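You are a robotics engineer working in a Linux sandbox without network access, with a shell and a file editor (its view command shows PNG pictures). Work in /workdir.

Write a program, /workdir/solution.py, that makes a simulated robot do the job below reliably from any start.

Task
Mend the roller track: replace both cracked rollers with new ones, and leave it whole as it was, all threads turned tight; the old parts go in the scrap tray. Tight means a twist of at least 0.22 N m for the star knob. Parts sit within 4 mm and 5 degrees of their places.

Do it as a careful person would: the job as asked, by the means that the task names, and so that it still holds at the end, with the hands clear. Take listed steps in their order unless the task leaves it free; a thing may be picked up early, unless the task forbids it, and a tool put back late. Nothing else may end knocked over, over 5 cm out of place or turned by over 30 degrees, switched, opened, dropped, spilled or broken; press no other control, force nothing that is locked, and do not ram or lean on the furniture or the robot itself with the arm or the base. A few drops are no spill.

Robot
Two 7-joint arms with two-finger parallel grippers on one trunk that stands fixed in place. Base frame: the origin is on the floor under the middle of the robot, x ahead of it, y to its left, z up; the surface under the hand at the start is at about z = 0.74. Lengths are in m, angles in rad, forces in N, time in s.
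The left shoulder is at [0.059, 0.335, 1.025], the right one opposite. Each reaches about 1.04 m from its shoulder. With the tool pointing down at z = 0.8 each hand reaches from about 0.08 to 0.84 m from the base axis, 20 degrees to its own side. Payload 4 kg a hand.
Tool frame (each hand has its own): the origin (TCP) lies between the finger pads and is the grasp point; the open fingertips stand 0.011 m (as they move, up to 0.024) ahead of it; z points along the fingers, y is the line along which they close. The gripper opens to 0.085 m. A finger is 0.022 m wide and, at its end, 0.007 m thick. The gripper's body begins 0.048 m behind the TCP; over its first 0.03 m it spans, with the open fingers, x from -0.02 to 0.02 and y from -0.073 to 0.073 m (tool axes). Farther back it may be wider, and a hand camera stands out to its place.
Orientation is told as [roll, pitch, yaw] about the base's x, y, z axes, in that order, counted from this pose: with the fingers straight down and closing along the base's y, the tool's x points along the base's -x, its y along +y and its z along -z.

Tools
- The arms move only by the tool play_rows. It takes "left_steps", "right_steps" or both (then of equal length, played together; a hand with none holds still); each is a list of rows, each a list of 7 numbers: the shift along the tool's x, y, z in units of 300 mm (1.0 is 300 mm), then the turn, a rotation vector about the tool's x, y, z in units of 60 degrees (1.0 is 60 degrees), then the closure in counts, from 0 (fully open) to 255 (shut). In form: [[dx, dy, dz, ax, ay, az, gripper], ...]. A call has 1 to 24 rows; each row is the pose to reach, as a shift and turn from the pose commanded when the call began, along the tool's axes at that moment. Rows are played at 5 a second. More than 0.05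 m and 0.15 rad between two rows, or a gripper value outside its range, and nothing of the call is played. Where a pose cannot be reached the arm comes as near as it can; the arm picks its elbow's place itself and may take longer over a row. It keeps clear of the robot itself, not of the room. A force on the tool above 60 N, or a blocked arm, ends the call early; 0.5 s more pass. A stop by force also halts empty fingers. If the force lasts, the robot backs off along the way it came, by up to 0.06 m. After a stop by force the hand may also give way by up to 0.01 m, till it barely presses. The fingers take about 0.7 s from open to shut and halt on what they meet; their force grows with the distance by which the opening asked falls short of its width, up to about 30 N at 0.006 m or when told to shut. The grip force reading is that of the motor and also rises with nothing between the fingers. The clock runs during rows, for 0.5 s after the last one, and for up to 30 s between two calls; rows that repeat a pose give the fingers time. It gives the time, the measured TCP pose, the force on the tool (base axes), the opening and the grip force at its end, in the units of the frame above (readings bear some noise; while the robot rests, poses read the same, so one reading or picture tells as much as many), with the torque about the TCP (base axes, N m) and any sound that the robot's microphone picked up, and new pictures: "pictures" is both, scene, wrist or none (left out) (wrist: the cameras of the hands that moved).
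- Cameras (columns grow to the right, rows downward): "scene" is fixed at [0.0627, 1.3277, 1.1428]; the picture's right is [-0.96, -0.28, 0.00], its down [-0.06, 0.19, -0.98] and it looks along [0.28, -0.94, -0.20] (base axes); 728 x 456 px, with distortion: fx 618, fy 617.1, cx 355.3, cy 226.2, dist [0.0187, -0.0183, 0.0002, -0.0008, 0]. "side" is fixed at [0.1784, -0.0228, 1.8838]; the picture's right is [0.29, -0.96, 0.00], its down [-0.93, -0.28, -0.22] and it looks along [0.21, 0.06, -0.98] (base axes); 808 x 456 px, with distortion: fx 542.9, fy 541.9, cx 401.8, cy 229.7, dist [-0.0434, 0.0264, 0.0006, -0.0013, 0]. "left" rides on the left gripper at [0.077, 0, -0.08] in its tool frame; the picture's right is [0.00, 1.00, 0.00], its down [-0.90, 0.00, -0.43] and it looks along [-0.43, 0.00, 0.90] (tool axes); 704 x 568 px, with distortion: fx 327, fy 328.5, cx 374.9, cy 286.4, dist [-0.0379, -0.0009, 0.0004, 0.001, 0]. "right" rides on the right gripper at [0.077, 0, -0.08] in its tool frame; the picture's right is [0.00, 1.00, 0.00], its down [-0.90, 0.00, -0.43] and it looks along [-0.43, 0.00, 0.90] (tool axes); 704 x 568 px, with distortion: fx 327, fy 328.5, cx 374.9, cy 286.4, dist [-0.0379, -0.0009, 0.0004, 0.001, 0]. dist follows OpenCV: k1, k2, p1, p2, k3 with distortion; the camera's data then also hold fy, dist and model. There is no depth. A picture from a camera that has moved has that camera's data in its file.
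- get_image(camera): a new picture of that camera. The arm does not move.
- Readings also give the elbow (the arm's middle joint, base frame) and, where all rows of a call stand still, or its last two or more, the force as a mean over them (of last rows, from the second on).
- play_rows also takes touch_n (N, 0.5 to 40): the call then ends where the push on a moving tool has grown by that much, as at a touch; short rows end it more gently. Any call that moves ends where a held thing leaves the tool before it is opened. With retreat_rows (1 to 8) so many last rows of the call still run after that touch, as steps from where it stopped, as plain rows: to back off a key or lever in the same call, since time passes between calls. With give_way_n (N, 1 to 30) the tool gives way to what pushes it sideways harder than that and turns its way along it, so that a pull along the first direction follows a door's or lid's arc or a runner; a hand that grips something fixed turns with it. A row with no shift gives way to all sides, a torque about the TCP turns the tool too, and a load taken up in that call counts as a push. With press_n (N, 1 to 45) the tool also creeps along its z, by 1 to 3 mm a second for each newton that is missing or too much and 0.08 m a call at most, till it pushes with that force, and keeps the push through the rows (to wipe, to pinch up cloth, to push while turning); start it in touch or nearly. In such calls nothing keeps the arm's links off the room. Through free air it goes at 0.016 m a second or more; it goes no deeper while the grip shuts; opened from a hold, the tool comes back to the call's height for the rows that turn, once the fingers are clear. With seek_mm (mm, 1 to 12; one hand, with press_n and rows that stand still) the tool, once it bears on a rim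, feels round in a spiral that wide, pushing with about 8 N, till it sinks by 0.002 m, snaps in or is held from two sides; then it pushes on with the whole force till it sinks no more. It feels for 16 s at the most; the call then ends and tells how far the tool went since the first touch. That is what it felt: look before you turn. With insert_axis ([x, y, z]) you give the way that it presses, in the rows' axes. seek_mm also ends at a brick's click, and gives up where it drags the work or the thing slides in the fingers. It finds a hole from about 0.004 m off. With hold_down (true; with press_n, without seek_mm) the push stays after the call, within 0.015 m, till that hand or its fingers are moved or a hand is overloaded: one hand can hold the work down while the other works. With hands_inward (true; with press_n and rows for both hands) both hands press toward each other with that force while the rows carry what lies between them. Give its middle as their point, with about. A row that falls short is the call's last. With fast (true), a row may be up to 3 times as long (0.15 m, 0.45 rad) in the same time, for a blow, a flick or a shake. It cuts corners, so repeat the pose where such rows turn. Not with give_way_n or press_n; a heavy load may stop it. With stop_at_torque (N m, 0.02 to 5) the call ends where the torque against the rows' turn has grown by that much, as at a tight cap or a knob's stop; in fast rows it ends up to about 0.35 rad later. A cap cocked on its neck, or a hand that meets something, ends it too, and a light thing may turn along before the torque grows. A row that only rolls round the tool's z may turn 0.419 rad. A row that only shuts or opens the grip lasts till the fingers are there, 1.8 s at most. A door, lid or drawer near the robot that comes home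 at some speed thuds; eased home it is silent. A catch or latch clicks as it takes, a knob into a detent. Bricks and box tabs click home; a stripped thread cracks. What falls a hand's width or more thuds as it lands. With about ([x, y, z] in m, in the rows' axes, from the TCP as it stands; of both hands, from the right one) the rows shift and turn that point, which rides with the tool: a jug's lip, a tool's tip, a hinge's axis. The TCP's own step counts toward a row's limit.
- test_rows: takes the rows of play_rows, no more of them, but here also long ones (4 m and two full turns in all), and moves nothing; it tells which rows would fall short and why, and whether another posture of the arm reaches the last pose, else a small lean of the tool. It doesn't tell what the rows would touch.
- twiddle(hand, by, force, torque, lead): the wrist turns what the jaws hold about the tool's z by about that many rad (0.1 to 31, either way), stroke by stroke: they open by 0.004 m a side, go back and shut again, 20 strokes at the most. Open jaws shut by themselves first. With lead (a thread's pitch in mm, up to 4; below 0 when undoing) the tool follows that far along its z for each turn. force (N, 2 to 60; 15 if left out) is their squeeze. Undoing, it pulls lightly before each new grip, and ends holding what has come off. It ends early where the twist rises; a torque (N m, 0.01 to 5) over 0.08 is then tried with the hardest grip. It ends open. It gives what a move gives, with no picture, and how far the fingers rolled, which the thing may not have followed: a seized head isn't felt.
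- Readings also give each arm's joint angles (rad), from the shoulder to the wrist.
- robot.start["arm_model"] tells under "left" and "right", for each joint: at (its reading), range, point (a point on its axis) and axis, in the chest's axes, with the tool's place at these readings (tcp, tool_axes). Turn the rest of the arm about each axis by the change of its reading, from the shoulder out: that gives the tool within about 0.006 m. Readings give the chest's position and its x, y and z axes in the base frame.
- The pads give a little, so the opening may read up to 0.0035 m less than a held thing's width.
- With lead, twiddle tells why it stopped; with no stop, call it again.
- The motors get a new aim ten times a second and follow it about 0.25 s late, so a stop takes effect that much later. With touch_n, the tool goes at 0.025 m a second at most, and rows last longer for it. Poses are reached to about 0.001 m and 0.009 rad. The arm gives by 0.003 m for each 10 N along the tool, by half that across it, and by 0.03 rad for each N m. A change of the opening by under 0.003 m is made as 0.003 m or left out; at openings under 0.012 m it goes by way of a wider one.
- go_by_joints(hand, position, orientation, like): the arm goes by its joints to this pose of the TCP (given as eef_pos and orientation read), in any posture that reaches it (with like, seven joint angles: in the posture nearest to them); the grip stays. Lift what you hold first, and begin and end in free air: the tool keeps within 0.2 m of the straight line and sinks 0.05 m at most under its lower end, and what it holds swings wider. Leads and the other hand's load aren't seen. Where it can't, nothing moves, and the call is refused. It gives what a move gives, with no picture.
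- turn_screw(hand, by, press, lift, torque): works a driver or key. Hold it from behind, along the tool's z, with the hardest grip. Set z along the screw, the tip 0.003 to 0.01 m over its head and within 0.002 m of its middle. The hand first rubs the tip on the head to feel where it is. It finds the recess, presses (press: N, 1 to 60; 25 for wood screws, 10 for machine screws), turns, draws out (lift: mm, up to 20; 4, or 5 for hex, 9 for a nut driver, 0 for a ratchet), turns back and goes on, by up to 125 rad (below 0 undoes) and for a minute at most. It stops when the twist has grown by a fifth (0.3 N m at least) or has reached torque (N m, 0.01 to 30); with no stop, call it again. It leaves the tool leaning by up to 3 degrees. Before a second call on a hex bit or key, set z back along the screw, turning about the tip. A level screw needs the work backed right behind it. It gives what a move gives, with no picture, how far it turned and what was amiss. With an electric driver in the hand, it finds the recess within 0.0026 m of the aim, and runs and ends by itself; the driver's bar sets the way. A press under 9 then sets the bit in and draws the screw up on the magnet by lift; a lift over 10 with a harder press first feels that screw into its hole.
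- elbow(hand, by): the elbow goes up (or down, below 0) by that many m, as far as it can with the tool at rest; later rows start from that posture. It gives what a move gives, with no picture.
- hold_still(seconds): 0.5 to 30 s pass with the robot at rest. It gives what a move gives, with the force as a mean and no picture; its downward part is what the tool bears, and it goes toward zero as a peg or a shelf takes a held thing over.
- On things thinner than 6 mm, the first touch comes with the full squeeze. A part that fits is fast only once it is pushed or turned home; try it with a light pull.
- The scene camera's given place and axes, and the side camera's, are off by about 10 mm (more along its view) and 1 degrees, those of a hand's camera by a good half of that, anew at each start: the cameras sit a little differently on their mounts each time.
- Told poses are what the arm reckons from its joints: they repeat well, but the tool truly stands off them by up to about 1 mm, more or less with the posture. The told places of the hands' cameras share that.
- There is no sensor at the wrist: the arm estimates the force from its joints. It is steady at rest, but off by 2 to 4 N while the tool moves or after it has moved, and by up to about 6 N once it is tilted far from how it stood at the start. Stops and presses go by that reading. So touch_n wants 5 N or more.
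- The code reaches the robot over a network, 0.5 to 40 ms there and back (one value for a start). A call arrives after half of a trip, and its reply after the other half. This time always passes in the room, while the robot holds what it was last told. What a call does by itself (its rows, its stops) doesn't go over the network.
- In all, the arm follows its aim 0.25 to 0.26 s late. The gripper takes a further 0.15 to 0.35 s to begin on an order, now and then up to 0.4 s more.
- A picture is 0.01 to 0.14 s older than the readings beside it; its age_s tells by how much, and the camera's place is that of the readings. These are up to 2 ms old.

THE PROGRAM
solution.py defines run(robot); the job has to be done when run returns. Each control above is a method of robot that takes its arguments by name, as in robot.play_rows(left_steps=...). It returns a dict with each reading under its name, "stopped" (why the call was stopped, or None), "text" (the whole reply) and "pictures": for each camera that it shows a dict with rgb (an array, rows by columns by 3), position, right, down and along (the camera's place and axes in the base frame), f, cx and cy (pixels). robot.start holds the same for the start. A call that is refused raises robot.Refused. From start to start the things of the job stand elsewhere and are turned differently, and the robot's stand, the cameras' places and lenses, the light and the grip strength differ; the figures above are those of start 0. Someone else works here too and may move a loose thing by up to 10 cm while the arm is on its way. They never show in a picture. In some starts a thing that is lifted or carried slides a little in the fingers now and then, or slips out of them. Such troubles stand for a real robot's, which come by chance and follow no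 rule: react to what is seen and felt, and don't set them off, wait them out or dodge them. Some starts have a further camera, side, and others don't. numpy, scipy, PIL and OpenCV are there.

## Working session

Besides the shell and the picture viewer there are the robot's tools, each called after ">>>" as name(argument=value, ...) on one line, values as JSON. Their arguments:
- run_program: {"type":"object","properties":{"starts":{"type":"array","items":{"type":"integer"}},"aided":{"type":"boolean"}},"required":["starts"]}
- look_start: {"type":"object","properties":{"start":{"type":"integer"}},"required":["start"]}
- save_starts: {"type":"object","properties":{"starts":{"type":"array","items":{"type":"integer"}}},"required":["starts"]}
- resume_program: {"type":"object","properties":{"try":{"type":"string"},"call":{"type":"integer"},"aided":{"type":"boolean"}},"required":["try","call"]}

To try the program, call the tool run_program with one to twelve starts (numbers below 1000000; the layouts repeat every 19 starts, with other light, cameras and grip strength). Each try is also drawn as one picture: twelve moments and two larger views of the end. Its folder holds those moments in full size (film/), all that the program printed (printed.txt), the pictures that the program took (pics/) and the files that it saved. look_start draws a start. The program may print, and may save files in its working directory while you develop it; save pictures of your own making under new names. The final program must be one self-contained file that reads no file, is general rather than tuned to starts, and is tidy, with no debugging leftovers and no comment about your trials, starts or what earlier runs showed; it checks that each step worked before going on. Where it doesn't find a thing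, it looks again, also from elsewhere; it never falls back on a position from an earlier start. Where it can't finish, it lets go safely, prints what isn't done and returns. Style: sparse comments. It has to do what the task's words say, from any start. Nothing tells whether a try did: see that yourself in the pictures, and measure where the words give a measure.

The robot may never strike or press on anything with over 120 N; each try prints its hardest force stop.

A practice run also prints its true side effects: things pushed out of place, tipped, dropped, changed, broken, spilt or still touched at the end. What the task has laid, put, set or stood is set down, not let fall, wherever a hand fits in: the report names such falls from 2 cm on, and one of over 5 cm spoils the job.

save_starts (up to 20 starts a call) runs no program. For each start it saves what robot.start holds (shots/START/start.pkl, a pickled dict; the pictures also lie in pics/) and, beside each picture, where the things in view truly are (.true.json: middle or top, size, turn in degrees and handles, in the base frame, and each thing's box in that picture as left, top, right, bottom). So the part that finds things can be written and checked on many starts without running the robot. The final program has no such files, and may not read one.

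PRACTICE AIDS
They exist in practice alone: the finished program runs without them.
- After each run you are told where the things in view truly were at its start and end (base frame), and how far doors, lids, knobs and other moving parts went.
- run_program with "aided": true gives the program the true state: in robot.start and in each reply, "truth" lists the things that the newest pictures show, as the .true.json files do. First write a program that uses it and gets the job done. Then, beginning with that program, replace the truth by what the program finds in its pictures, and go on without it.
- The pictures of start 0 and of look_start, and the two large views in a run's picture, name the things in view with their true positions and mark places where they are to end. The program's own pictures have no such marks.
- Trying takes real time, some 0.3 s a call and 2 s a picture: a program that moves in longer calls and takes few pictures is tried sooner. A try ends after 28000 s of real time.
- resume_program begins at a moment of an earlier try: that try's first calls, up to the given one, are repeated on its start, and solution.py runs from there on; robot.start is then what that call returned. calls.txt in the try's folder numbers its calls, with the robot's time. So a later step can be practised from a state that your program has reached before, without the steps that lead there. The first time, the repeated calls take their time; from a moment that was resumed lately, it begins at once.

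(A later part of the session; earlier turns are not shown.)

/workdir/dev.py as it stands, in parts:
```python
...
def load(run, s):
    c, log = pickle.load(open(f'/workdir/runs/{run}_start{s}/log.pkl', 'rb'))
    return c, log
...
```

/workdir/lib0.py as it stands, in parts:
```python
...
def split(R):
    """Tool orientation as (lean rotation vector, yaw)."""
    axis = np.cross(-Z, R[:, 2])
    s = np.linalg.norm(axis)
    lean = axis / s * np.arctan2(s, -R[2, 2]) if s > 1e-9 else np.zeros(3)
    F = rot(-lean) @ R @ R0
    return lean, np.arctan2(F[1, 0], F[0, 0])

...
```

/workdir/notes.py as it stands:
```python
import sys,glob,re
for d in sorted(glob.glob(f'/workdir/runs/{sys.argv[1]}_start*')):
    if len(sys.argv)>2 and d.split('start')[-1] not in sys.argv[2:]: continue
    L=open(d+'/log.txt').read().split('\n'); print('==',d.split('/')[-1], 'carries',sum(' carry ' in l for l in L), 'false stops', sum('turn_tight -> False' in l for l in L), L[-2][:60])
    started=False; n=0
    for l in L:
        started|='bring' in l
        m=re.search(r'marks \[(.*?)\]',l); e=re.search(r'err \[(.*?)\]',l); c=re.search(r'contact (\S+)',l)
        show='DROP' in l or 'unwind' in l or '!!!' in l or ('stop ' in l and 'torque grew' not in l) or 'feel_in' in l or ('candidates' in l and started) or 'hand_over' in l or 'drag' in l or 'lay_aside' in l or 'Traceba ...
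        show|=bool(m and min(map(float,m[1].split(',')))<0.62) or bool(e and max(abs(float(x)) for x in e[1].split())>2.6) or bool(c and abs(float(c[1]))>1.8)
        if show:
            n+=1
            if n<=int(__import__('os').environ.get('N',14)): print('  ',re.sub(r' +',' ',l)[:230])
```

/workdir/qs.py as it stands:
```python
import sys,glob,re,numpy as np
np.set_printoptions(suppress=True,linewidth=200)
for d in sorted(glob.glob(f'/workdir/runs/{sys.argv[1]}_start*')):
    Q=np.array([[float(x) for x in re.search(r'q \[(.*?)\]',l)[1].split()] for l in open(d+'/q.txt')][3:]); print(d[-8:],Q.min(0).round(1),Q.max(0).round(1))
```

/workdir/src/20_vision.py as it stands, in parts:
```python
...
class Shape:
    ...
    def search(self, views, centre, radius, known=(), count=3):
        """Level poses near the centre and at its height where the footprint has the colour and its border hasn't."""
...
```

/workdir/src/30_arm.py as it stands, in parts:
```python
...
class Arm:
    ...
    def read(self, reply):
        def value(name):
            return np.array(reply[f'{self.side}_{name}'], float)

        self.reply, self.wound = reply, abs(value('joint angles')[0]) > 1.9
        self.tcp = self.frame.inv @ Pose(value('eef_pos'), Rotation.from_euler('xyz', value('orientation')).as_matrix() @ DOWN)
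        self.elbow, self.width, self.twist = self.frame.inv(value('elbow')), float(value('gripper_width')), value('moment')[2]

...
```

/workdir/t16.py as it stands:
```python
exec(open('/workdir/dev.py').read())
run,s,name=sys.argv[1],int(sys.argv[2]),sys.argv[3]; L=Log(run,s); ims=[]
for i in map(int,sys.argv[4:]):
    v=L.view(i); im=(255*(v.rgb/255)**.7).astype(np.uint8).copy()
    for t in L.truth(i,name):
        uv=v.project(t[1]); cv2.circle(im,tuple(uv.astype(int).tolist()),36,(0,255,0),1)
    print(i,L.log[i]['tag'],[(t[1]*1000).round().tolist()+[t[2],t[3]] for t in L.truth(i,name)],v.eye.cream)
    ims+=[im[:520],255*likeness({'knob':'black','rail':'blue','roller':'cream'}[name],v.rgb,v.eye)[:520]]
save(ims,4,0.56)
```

View /workdir/pics/t.png

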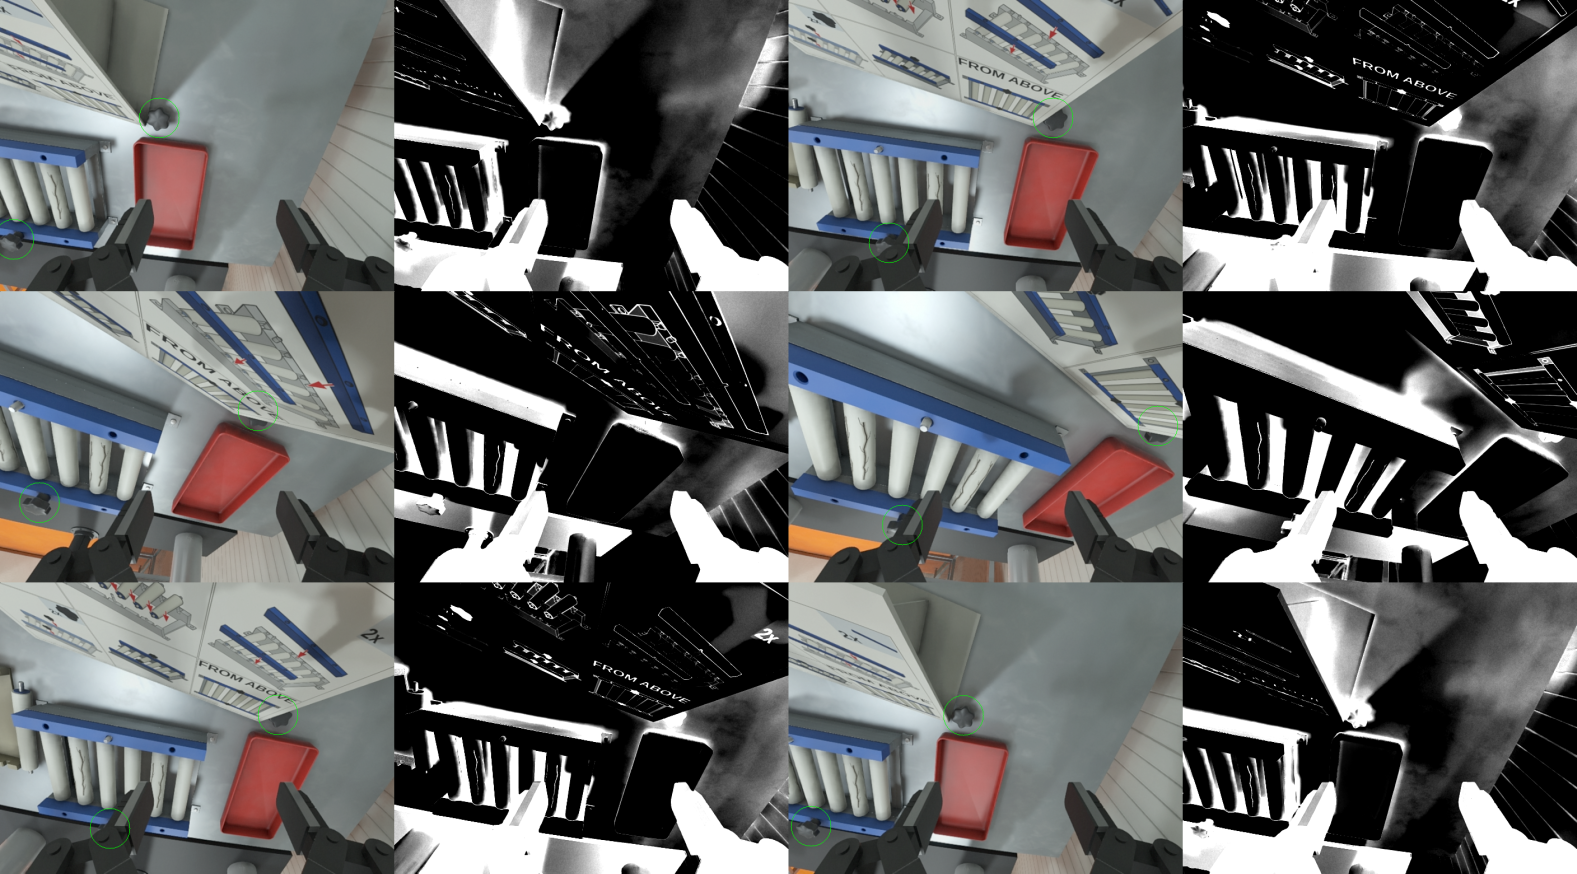

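```bash
cd /workdir && for s in 21 22 100 101 102 103 105 108; do echo $s drops $(grep -c DROP runs/024_start$s/log.txt) slips $(grep -c "slipped out" runs/024_start$s/log.txt); done; N=60 python3 notes.py 024 101 102 105 108 | grep -v "candidates -> $" | cut -c1-170 | awk '/^==/{n=0} {if(n++<34)print}'
```

```text
21 drops 1 slips 1
22 drops 1 slips 0
100 drops 1 slips 1
101 drops 5 slips 5
102 drops 4 slips 4
103 drops 2 slips 2
105 drops 4 slips 4
108 drops 5 slips 4
== 024_start101 carries 35 false stops 0  2163  END 1989 s real
    387 DROP star knob at [-107 -35 114] roll 0
    393 stop right carry star knob stopped in row 1 (right hand): the held thing left the tool; the commanded pose is now the at [-0.106 -0.036 0.132] w 0.0 post [0.46 0.
    394 !!! carry Retry it slipped out picture 33
    406 candidates -> [(0.83, [-108, -51, 92], 2), (0.63, [-108, -51, 107], 178)]
    414 candidates -> [(0.77, [-108, -51, 92], 1)]
    527 stop right lift rail stopped in row 5 (right hand): the held thing left the tool; the commanded pose is now the at [-0.1 0. 0.128] w 0.0 post [0.48 0.85 0.76] q [
    529 !!! lift Retry it slipped out picture 50
    539 candidates -> [(0.93, [-100, 0, 65], 0), (0.45, [-95, 8, 16], 91)]
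    545 candidates -> [(0.84, [-100, 0, 65], 0)]
    738 !!! take Retry it is not where it was seen picture 83
    744 candidates -> [(0.88, [44, 216, 15], 0)]
    837 DROP rail at [-61 1 142] roll 65
    863 stop right route out of reach at [-0.036 -0.01 0.165] w 0.0853 post [ 0.53 2.07 -0.08] q [ 0.09 1.49 -2.05 1.52 -1.63 -2.05 3.06]
    865 stop right route out of reach at [-0.036 -0.011 0.165] w 0.0853 post [ 0.53 2.07 -0.08] q [ 0.09 1.49 -2.05 1.52 -1.63 -2.05 3.06]
    865 unwind
    867 stop right unwind out of reach at [-0.038 -0.01 0.202] w 0.0853 post [ 0.54 2.07 -0.09] q [ 0.09 1.41 -2.05 1.48 -1.7 -2.05 3.06]
    912 DROP rail at [ 102 -302 142] roll 55
    918 !!! seat Retry it slipped out picture 108
    928 candidates -> [(0.95, [221, -418, 10], 89)]
    935 candidates -> [(0.93, [220, -417, 10], 90)]
    935 hand_over <rail [ 220 -417 11] yaw 24.6 tilt 90.2>
    986 lay_aside left
    1084 DROP star knob at [-74 -25 111] roll 55
    1090 !!! seat Retry it slipped out picture 124
    1102 candidates -> [(0.73, [-54, -53, 60], 58), (0.63, [-42, -50, 68], 122), (0.31, [-72, -49, 72], 68)]
    1111 candidates -> [(0.77, [-53, -53, 59], 58)]
    1111 drag <star knob [-54 -54 59] yaw 104.0 tilt 57.8>
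    1144 candidates -> [(0.37, [-25, -52, 65], 68)]
    1153 candidates -> [(0.48, [-27, -53, 63], 62), (0.33, [-69, -59, 21], 64), (0.32, [-49, -45, 63], 70), (0.3, [-58, -105, 17], 56)]
    1161 candidates -> [(0.5, [-27, -52, 63], 63)]
    1171 candidates -> [(0.87, [-42, -52, 67], 114), (0.56, [-27, -52, 61], 66), (0.33, [-72, -104, 57], 61), (0.31, [-68, -95, 76], 104)]
    1181 candidates -> [(0.39, [-26, -52, 63], 65), (0.31, [-50, -104, 20], 55)]
    1221 contact -2.3 hold [-13.3 0.1 21.5] off [ 0.5 0.5 -2.3]
== 024_start102 carries 26 false stops 0  1674  END 1480 s real
    241 DROP star knob at [ 183 -242 98] roll 0
    246 !!! carry Retry it slipped out picture 27
    256 candidates -> [(0.6, [193, -321, 15], 61)]
    266 candidates -> [(0.58, [193, -321, 15], 60), (0.41, [205, -328, 22], 116)]
    451 DROP rail at [129 -2 114] roll 0
    456 !!! carry Retry it slipped out picture 40
    466 candidates -> [(0.82, [156, -4, 13], 1), (0.37, [167, -74, 36], 80)]
    473 candidates -> [(0.83, [156, -4, 13], 1)]
    542 DROP cracked roller at [ 4 -156 85] roll 0
    546 stop right seat cracked roller stopped in row 3 (right hand): the held thing left the tool; the commanded pose is now the at [ 0.005 -0.157 0.126] w 0.0 post [ 0.
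    546 !!! seat Retry it slipped out picture 53
    555 candidates -> [(0.87, [4, -156, 62], 3)]
    561 candidates -> [(0.84, [4, -156, 62], 3), (0.59, [13, -135, 19], 4)]
    596 candidates -> [(0.63, [13, -362, 19], 0)]
    596 located <cracked roller [ 13 -362 19] yaw 0.1 tilt 0.2> marks [0.52, 0.95] err [-0.3 -0.2 0. ] true yaw -90.0 tilt 88 picture 61
    684 DROP new roller at [ 0 -116 85] roll 0
    688 !!! seat Retry it slipped out picture 76
    702 candidates -> [(0.9, [2, -111, 63], 0), (0.51, [224, -224, 9], 2), (0.36, [-15, -130, 19], 2)]
    708 candidates -> [(0.48, [48, -114, 71], 0), (0.42, [11, -126, 22], 0)]
    713 candidates -> [(0.54, [3, -113, 69], 3), (0.31, [35, -126, 21], 1)]
    718 candidates -> [(0.86, [2, -111, 64], 0)]
    928 located <star knob [ 245 -399 15] yaw 120.7 tilt 1.6> marks [0.59, 0.9] err [-0.8 -0.7 0.8] true yaw -119.0 tilt 0 picture 116
    960 stop right route star knob out of reach at [-0.092 0.012 0.127] w 0.0351 post [ 0.32 2.01 -0.08] q [ 1. 1.14 -1. 2.26 -1.57 -1.98 3.06]
    962 stop right route star knob out of reach at [-0.092 0.012 0.129] w 0.0351 post [ 0.32 2.07 -0.08] q [ 0.97 1.18 -1.07 2.25 -1.56 -2.05 3.06]
    963 unwind
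    964 stop right unwind out of reach at [-0.093 0.01 0.138] w 0.0351 post [ 0.32 2.07 -0.08] q [ 0.98 1.16 -1.08 2.26 -1.58 -2.05 3.06]
    965 stop right route star knob out of reach at [-0.093 0.01 0.139] w 0.0351 post [ 0.32 2.07 -0.08] q [ 0.98 1.16 -1.08 2.26 -1.58 -2.05 3.06]
    966 !!! route Retry the hand did not get there picture 117
    966 lay_aside right
    1022 stop right route star knob out of reach at [ 0.011 -0.158 0.097] w 0.0355 post [ 0.4 2.07 -0.08] q [-0.25 1.66 -2.07 2.01 -1.71 -2.05 3.06]
    1024 stop right route star knob out of reach at [ 0.008 -0.155 0.114] w 0.0355 post [ 0.4 2.07 -0.08] q [-0.24 1.61 -2.09 2. -1.76 -2.05 3.06]
    1025 unwind
    1027 stop right unwind out of reach at [ 0.006 -0.154 0.183] w 0.0355 post [ 0.43 2.08 -0.09] q [-0.24 1.45 -2.15 1.92 -1.9 -2.06 3.06]
== 024_start105 carries 17 false stops 1  1518  END 1373 s real
    507 DROP rail at [-26 188 89] roll 0
    511 !!! carry Retry it slipped out picture 45
    521 candidates -> [(0.91, [-21, 204, 59], 88)]
    529 candidates -> [(0.95, [-21, 203, 59], 89)]
    529 hand_over <rail [-21 203 59] yaw 96.2 tilt 90.9>
    580 lay_aside right
    679 DROP cracked roller at [ 0 57 82] roll 0
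    683 !!! seat Retry it slipped out picture 65
    698 candidates -> [(0.87, [0, 57, 56], 0)]
    704 candidates -> [(0.89, [0, 57, 56], 0), (0.32, [5, 35, 12], 1)]
    832 DROP new roller at [-34 379 47] roll 0
    836 !!! seat Retry it slipped out picture 86
    846 candidates -> [(0.81, [-36, 384, 19], 2)]
    852 candidates -> [(0.9, [-35, 384, 19], 2)]
    940 stop right route rail stopped in row 9 (right hand): the arm was blocked; the commanded pose is now the measured at [ 0.025 -0.418 0.081] w 0.0208 post [0.51 1.11
    942 stop right route rail stopped in row 3 (right hand): the arm was blocked; the commanded pose is now the measured at [ 0.025 -0.405 0.097] w 0.0208 post [0.51 1.16
    943 unwind
    944 stop right unwind stopped in row 3 (right hand): the arm was blocked; the commanded pose is now the measured at [ 0.024 -0.404 0.123] w 0.0208 post [0.51 1.2 0.85
    950 stop right route rail stopped in row 10 (right hand): the arm was blocked; the commanded pose is now the measure at [ 0.005 -0.401 0.167] w 0.0208 post [0.5 1.3 0
    951 !!! route Retry the hand did not get there picture 105
    951 lay_aside right
    1084 DROP star knob at [ 42 -197 102] roll 55
    1090 !!! seat Retry it slipped out picture 121
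    1101 candidates -> [(0.82, [84, -219, 15], 61)]
    1110 candidates -> [(0.78, [84, -219, 16], 61), (0.63, [97, -218, 23], 118)]
    1110 drag <star knob [ 84 -219 16] yaw 90.5 tilt 60.9>
    1131 candidates -> [(0.79, [66, -218, 15], 1)]
    1509 candidates -> [(0.32, [75, -8, 63], 107)]
== 024_start108 carries 15 false stops 0   968  END 899 s real
    244 stop right route star knob stopped in row 5 (right hand): the arm was blocked (upper arm on something outside); the c at [ 0.167 -0.2 0.129] w 0.0353 post [0.58 0
    250 DROP star knob at [ 188 -257 116] roll 75
    255 !!! carry Retry it slipped out picture 27
    266 candidates -> [(0.7, [188, -265, 15], 2), (0.44, [136, -26, 70], 62), (0.41, [134, -112, 66], 59), (0.39, [136, -140, 69], 59)]
    276 candidates -> [(0.68, [188, -265, 15], 2)]
    407 DROP star knob at [-95 30 114] roll 0
    413 stop right carry star knob stopped in row 1 (right hand): the held thing left the tool; the commanded pose is now the at [-0.095 0.03 0.131] w 0.0 post [0.54 1. 1
    414 !!! carry Retry it slipped out picture 34
    426 candidates -> [(0.85, [-97, 17, 92], 3), (0.32, [-104, 197, 24], 63)]
    436 candidates -> [(0.82, [-96, 17, 92], 0)]
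    520 DROP rail at [127 498 72] roll 65
    581 DROP rail at [ -21 -274 75] roll 55
    586 !!! carry Retry it slipped out picture 51
    596 candidates -> [(0.97, [-31, -264, 49], 0)]
    602 candidates -> [(0.43, [-30, -260, 56], 4), (0.39, [26, -210, 21], 82), (0.39, [-16, -266, 27], 20)]
    874 DROP rail at [-104 -51 118] roll 65
    879 !!! seat Retry it slipped out picture 98
    965 !!! locate Failed the rail was not found picture 118
   Stopped: the rail was not found. Not done: put the rails back; turn the knobs tight.
```

```bash
cd /workdir && python3 qs.py 024; f(){ awk -v a=$2 -v b=$3 '$1>=a && $1<=b' runs/024_start$1/q.txt | sed 's/  */ /g' | cut -c1-170; grep -E "^ +($4)" runs/024_start$1/log.txt | cut -c1-220; echo; }; f 22 655 668 "64.|65."; f 102 950 960 "92."; f 105 925 942 "91.|92.|93.|940"; f 108 236 245 "244"; grep -A4 "DROP rail" runs/024_start22/log.txt | cut -c1-200
```

```text
start100 [-0.3  0.2 -1.2  0.7 -1.   0.6 -2. ] [1.3 1.2 1.3 2.  1.6 1.7 2.7]
start101 [-1.   0.2 -2.   0.7 -2.3 -2.  -3.1] [1.5 1.5 1.6 2.3 1.3 1.8 3.1]
start102 [-1.1  0.  -2.2  0.7 -3.1 -2.1 -2.4] [1.7 1.7 1.2 2.3 1.  1.8 3.1]
start103 [-0.4  0.2 -1.2  0.7 -2.6  0.6 -2.1] [1.5 1.1 1.2 2.2 1.  1.7 2.2]
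start105 [-0.7  0.2 -1.5  0.6 -1.3  0.3 -2.7] [1.5 1.3 1.4 2.2 1.3 1.9 2.6]
start108 [-0.8  0.2 -1.2  0.7 -1.2  0.4 -2.1] [1.5 1.3 1.2 2.2 1.5 1.6 2.4]
_start21 [-0.6  0.  -1.1  0.7 -0.9  0.5 -2.4] [1.3 1.1 1.2 2.2 1.  1.8 2.2]
_start22 [-0.6  0.2 -1.4  0.6 -1.1 -2.  -3.1] [1.4 1.5 2.  2.3 3.1 1.7 2.5]
655 left play take new roller [0.07 0.38 0.07] q [ 0.1 0.86 0.48 1.41 2.7 -0.98 -2.67] elbow [ 0.32 -0.03 0.27] top [0.31 0.05 0.28]
657 left play take new roller [0.07 0.38 0.03] q [ 0.16 0.94 0.58 1.44 2.56 -0.94 -2.56] elbow [ 0.34 -0.05 0.25] top [0.32 0.05 0.27]
658 left play take new roller [0.07 0.39 0.03] q [ 0.16 0.94 0.58 1.43 2.56 -0.95 -2.57] elbow [ 0.34 -0.05 0.24] top [0.32 0.05 0.27]
659 left play take new roller [0.07 0.39 0.03] q [ 0.16 0.94 0.58 1.43 2.56 -0.95 -2.57] elbow [ 0.34 -0.05 0.24] top [0.32 0.05 0.27]
660 left play take new roller [0.07 0.39 0.03] q [ 0.16 0.94 0.58 1.43 2.56 -0.95 -2.57] elbow [ 0.34 -0.05 0.24] top [0.32 0.05 0.27]
660 left play take new roller [0.07 0.39 0.03] q [ 0.16 0.94 0.58 1.44 2.56 -0.93 -2.57] elbow [ 0.34 -0.05 0.25] top [0.32 0.05 0.27]
662 left play take new roller [0.07 0.39 0.03] q [ 0.16 0.94 0.58 1.44 2.56 -0.93 -2.57] elbow [ 0.34 -0.05 0.25] top [0.32 0.05 0.27]
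663 left play lift new roller [0.07 0.39 0.05] q [ 0.17 0.92 0.6 1.43 2.57 -0.96 -2.57] elbow [ 0.33 -0.05 0.25] top [0.31 0.05 0.28]
668 left play route new roller [ 0. -0.05 0.13] q [ 1.13 1.43 1.91 1.18 1.57 -1.94 -3.06] elbow [ 0.19 -0.37 0.05] top [ 0.25 -0.18 0.28]
668 left play route new roller [ 0. -0.05 0.13] q [ 1.13 1.43 1.91 1.18 1.57 -1.94 -3.06] elbow [ 0.19 -0.37 0.05] top [ 0.25 -0.18 0.28]
  647    located <new roller [ 67 385  15] yaw 0.2 tilt 0.1> marks [0.96, 0.96] err [-0.8 -0.2 -0.3] true yaw 90.0 tilt 0 picture 66
  647    carry <new roller [ 67 385  15] yaw 0.2 tilt 0.1> left w 0.0292 off [ 0.  0. -5.] lean 0/0 to [ 0.   -0.08  0.04] final True

960 right play route star knob [-0.09 0.01 0.13] q [ 1. 1.14 -1. 2.26 -1.57 -1.98 3.06] elbow [0.21 0.32 0.18] top [-0.03 0.3 0.3 ]
960 right play route star knob [-0.09 0.01 0.13] q [ 1. 1.14 -1.01 2.25 -1.56 -1.98 3.06] elbow [0.21 0.32 0.18] top [-0.03 0.3 0.3 ]
  928    located <star knob [ 245 -399   15] yaw 120.7 tilt 1.6> marks [0.59, 0.9] err [-0.8 -0.7  0.8] true yaw -119.0 tilt 0 picture 116
  928    carry <star knob [ 245 -399   15] yaw 120.7 tilt 1.6> right w 0.0352 off [ 0.  0. -8.] lean 2/0 to [-0.1  0.   0.1] final True

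925 right play route [ 0.03 -0.44 0.08] q [ 0.11 0.65 0.27 1.78 -0.24 0.75 0.29] elbow [0.26 0.02 0.33] top [ 0.25 -0.02 0.34]
926 right play take rail [ 0.03 -0.44 0.08] q [ 0.12 0.65 0.27 1.78 -0.24 0.74 0.29] elbow [0.25 0.02 0.33] top [ 0.25 -0.02 0.34]
927 right play take rail [ 0.02 -0.44 0.06] q [ 0.12 0.68 0.27 1.8 -0.25 0.7 0.28] elbow [0.26 0.03 0.33] top [ 0.26 -0.01 0.33]
928 right play take rail [ 0.03 -0.44 0.06] q [ 0.11 0.68 0.26 1.79 -0.25 0.71 0.29] elbow [0.26 0.02 0.33] top [ 0.26 -0.02 0.33]
928 right play take rail [ 0.03 -0.44 0.06] q [ 0.11 0.68 0.26 1.79 -0.25 0.71 0.29] elbow [0.26 0.02 0.33] top [ 0.26 -0.02 0.33]
929 right play take rail [ 0.02 -0.44 0.06] q [ 0.12 0.67 0.27 1.8 -0.25 0.7 0.29] elbow [0.26 0.03 0.33] top [ 0.26 -0.01 0.33]
932 right play take rail [ 0.03 -0.44 0.03] q [ 0.09 0.74 0.24 1.81 -0.27 0.62 0.3 ] elbow [0.29 0.02 0.31] top [ 0.28 -0.02 0.31]
933 right play take rail [ 0.03 -0.44 0.03] q [ 0.09 0.74 0.24 1.82 -0.28 0.6 0.3 ] elbow [0.28 0.02 0.31] top [ 0.28 -0.02 0.31]
934 right play take rail [ 0.02 -0.44 0.03] q [ 0.09 0.74 0.24 1.81 -0.27 0.62 0.3 ] elbow [0.28 0.02 0.31] top [ 0.28 -0.02 0.31]
934 right play take rail [ 0.03 -0.44 0.03] q [ 0.09 0.74 0.24 1.81 -0.27 0.62 0.31] elbow [0.28 0.02 0.31] top [ 0.28 -0.02 0.31]
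935 right play take rail [ 0.03 -0.44 0.03] q [ 0.1 0.74 0.24 1.82 -0.27 0.61 0.3 ] elbow [0.29 0.02 0.31] top [ 0.28 -0.02 0.31]
937 right play take rail [ 0.03 -0.44 0.03] q [ 0.1 0.74 0.24 1.82 -0.27 0.61 0.3 ] elbow [0.29 0.02 0.31] top [ 0.28 -0.02 0.31]
938 right play lift rail [ 0.02 -0.44 0.04] q [ 0.11 0.71 0.25 1.81 -0.26 0.65 0.29] elbow [0.28 0.02 0.32] top [ 0.27 -0.02 0.32]
940 right play route rail [ 0.02 -0.42 0.08] q [-0.53 0.88 -0.12 1.62 -0.67 1.12 0.89] elbow [ 0.28 -0.17 0.27] top [ 0.29 -0.14 0.27]
941 right play route rail [ 0.02 -0.42 0.08] q [-0.53 0.88 -0.12 1.62 -0.67 1.12 0.9 ] elbow [ 0.28 -0.17 0.27] top [ 0.29 -0.14 0.27]
942 right play route rail [ 0.02 -0.4 0.1 ] q [-0.55 0.89 -0.15 1.61 -0.69 1.18 0.91] elbow [ 0.28 -0.17 0.27] top [ 0.29 -0.14 0.27]
  912    located <roller [  0 130  42] yaw 0.0 tilt 0.0> marks [0.87, 0.97] err [ 0.3 -0.6  0.1] true yaw -90.0 tilt 9 picture 102
  912  bring <rail [  25 -439   13] yaw -0.2 tilt 0.3>  
  922    located <rail [  25 -439   13] yaw -0.2 tilt 0.3> marks [0.94, 0.97] err [ 0.2 -0.3  0.3] true yaw 180.0 tilt 0 picture 104
  922    carry <rail [  25 -439   13] yaw -0.2 tilt 0.3> right w 0.021 off [ 0.  0. -9.] lean 0/0 to [-0.1   0.    0.06] final True
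  937      held 0.0208 err [ 0.1 -0.3  0.3] true yaw 180.0 tilt 0
  940      stop right route rail stopped in row 9 (right hand): the arm was blocked; the commanded pose is now the measured at [ 0.025 -0.418  0.081] w 0.0208 post [0.51 1.11 0.87] q [-0.53  0.88 -0.12  1.62 -0.67  1.12 

236 right play unscrew star knobstar knob [0.1 0. 0.12] q [ 0.27 1.15 -0.99 0.9 0.88 1.44 1.79] elbow [0.37 0.09 0.18] top [0.29 0.19 0.24]
236 right play lift star knob [ 0.1 -0. 0.13] q [ 0.28 1.13 -1. 0.88 0.87 1.46 1.8 ] elbow [0.37 0.1 0.18] top [0.29 0.19 0.24]
244 right play route star knob [ 0.17 -0.2 0.13] q [-0.65 1.29 -1.07 1.34 -0.03 0.82 0.68] elbow [ 0.31 -0.25 0.12] top [ 0.35 -0.06 0.23]
245 right play route star knob [ 0.17 -0.2 0.13] q [-0.65 1.29 -1.07 1.34 -0.03 0.82 0.68] elbow [ 0.31 -0.25 0.12] top [ 0.35 -0.06 0.23]
  244      stop right route star knob stopped in row 5 (right hand): the arm was blocked (upper arm on something outside); the c at [ 0.167 -0.2    0.129] w 0.0353 post [0.58 0.82 0.65] q [-0.65  1.29 -1.07  1.34 -0.03  

  500      DROP rail at [-116    0  121] roll 65
  521      contact 0.0 hold [-0.8  0.  19.9] off [0.9 0.5 0. ]
  531    located <rail [ 86 500  13] yaw 179.8 tilt 0.2> marks [0.96, 0.88] err [-1.1 -0.5  0.2] true yaw 0.0 tilt 0 picture 48
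  531  bring <cracked roller [  0 -78  42] yaw 0.0 tilt 0.0>  
  543    located <cracked roller [  0 -78  43] yaw 0.0 tilt 0.0> marks [0.96, 0.95] err [ 0.2 -0.2  0.7] true yaw -90.0 tilt 0 picture 50
```

```bash
cd /workdir && cat > qs2.py <<'EOF'
import sys,glob,re,numpy as np,pickle
np.set_printoptions(suppress=True,linewidth=200)
V=lambda k,l:np.array([float(x) for x in re.search(k+r' \[(.*?)\]',l)[1].split()])
for d in sorted(glob.glob(f'/workdir/runs/{sys.argv[1]}_start*')):
    c0=pickle.load(open(d+'/log.pkl','rb'))[0]; L=open(d+'/q.txt').read().split('\n')[3:-1]
    R=[(round(-0.33+V('elbow',l)[1]-(c0[1]-0.65),2),l.split('[')[0],V('',l).tolist()) for l in L if 'right' in l]
    print(d[-8:],'wall',sorted(R)[:3], 'low',min(V('elbow',l)[2] for l in L))
    last={}
    for l in L:
        side=l.split()[1]; q=V('q',l)
        if side in last and q[5]<0<V('q',last[side])[5]: print('   FLIP',re.sub(' +',' ',last[side])[:150],'\n    ->',re.sub(' +',' ',l)[:150])
        last[side]=l
EOF
python3 qs2.py 024
```

```text
start100 wall [(np.float64(0.3), '234 right play route star knob ', [0.04, -0.2, 0.04]), (np.float64(0.34), '102 right play route  ', [-0.02, -0.42, 0.24]), (np.float64(0.34), '103 right play locate_fixture  ', [-0.02, -0.42, 0.24])] low 0.17
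start101 wall [(np.float64(0.16), '1297 right play route  ', [0.05, -0.42, 0.11]), (np.float64(0.16), '256 right play route  ', [-0.14, -0.52, 0.11]), (np.float64(0.16), '257 right play locate star knob ', [-0.14, -0.52, 0.11])] low 0.04
   FLIP 831 right play lift rail [ 0.09 -0.44 0.04] q [-0.07 0.83 0.3 1.53 -0.3 0.82 0.48] elbow [ 0.31 -0.03 0.28] top [ 0.3 -0.07 0.29] 
    -> 837 right play route rail [-0.07 0. 0.15] q [ 1.53 0.77 0.29 2.29 -1.36 -0.92 1.63] elbow [0.02 0.29 0.3 ] top [0.07 0.28 0.31]
start102 wall [(np.float64(0.04), '1036 right play route star knob ', [0.22, -0.46, 0.04]), (np.float64(0.04), '1098 right play route star knob ', [0.23, -0.46, 0.04]), (np.float64(0.04), '1159 right play route star knob ', [0.23, -0.46, 0.04])] low -0.03
   FLIP 945 right play lift star knob [ 0.25 -0.4 0.04] q [-0.01 0.94 0.3 1.26 -0.31 1. -0.66] elbow [ 0.34 -0.01 0.25] top [ 0.33 -0.05 0.25] 
    -> 960 right play route star knob [-0.09 0.01 0.13] q [ 1. 1.14 -1. 2.26 -1.57 -1.98 3.06] elbow [0.21 0.32 0.18] top [-0.03 0.3 0.3 ]
start103 wall [(np.float64(0.2), '1144 right play locate star knob ', [0.17, -0.54, 0.26]), (np.float64(0.2), '1144 right play route  ', [0.17, -0.54, 0.26]), (np.float64(0.22), '1136 right play route  ', [-0.07, -0.55, 0.26])] low 0.2
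start105 wall [(np.float64(0.07), '940 right play route rail ', [0.02, -0.42, 0.08]), (np.float64(0.07), '941 right play route rail ', [0.02, -0.42, 0.08]), (np.float64(0.07), '942 right play route rail ', [0.02, -0.4, 0.1])] low 0.13
start108 wall [(np.float64(0.04), '244 right play route star knob ', [0.17, -0.2, 0.13]), (np.float64(0.04), '245 right play route star knob ', [0.17, -0.2, 0.13]), (np.float64(0.1), '581 right play route rail ', [-0.01, -0.28, 0.08])] low 0.12
_start21 wall [(np.float64(0.15), '335 right play locate star knob ', [0.17, -0.54, 0.26]), (np.float64(0.15), '335 right play route  ', [0.17, -0.54, 0.26]), (np.float64(0.21), '263 right play route  ', [0.18, -0.38, 0.26])] low 0.21
_start22 wall [(np.float64(0.12), '413 right play route  ', [-0.08, -0.37, 0.11]), (np.float64(0.14), '398 right play route star knob ', [-0.12, -0.44, 0.04]), (np.float64(0.14), '399 right play lower star knob ', [-0.11, -0.44, 0.04])] low 0.04
   FLIP 504 left play carry rail [-0.13 0. 0.13] q [ 1.16 0.83 -0.21 2.32 1.83 1.27 -1.52] elbow [ 0.13 -0.28 0.28] top [ 0.08 -0.3 0.29] 
    -> 509 left play route rail [0.09 0.5 0.04] q [ 0.01 1.05 0.75 1.23 2.42 -1.12 -2.35] elbow [0.37 0. 0.21] top [0.32 0.11 0.24]
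```

```bash
cd /workdir && sed -i 's/^    ims+=.*/    ims+=[im[:520]]/; s/save(ims,4,0.56)/save(ims,3,0.7)/' t16.py && python3 t16.py 024 103 knob 27 28 29 30 33 34 | cut -c1-150; cp pics/t.png pics/t2.png; python3 t16.py 024 100 knob 35 36 37 38 42 43 | cut -c1-150
```

```text
27 locate star knob [[-100.0, 0.0, 92.0, -90.0, 0], [134.0, -4.0, 18.0, -137.0, 90]] [207.37 207.46 199.1 ]
28 locate star knob [[-100.0, 0.0, 92.0, -90.0, 0], [134.0, -4.0, 18.0, -137.0, 90]] [207.37 207.46 199.1 ]
29 locate star knob [[-100.0, 0.0, 92.0, -90.0, 0], [134.0, -4.0, 18.0, -137.0, 90]] [207.37 207.46 199.1 ]
30 locate star knob [[-100.0, 0.0, 92.0, -90.0, 0], [134.0, -4.0, 18.0, -137.0, 90]] [207.37 207.46 199.1 ]
33 locate star knob [[-100.0, 0.0, 92.0, -90.0, 0], [134.0, -4.0, 18.0, -137.0, 90]] [207.37 207.46 199.1 ]
34 locate star knob [[-100.0, 0.0, 92.0, -90.0, 0], [134.0, -4.0, 18.0, -137.0, 90]] [207.37 207.46 199.1 ]
35 locate star knob [[59.0, 1.0, 55.0, 82.0, 125], [45.0, -201.0, 14.0, -180.0, 0]] [218.59 217.58 208.91]
36 locate star knob [[59.0, 1.0, 55.0, 82.0, 125], [45.0, -201.0, 14.0, -180.0, 0]] [218.59 217.58 208.91]
37 locate star knob [[51.0, 1.0, 54.0, 43.0, 127], [45.0, -201.0, 14.0, -180.0, 0]] [218.59 217.58 208.91]
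38 locate star knob [[51.0, 1.0, 54.0, 43.0, 127], [45.0, -201.0, 14.0, -180.0, 0]] [218.59 217.58 208.91]
42 locate star knob [[42.0, 1.0, 55.0, 10.0, 124], [45.0, -201.0, 14.0, -180.0, 0]] [228.74 237.29 233.15]
43 locate star knob [[42.0, 1.0, 55.0, 10.0, 124], [45.0, -201.0, 14.0, -180.0, 0]] [228.74 237.29 233.15]
```

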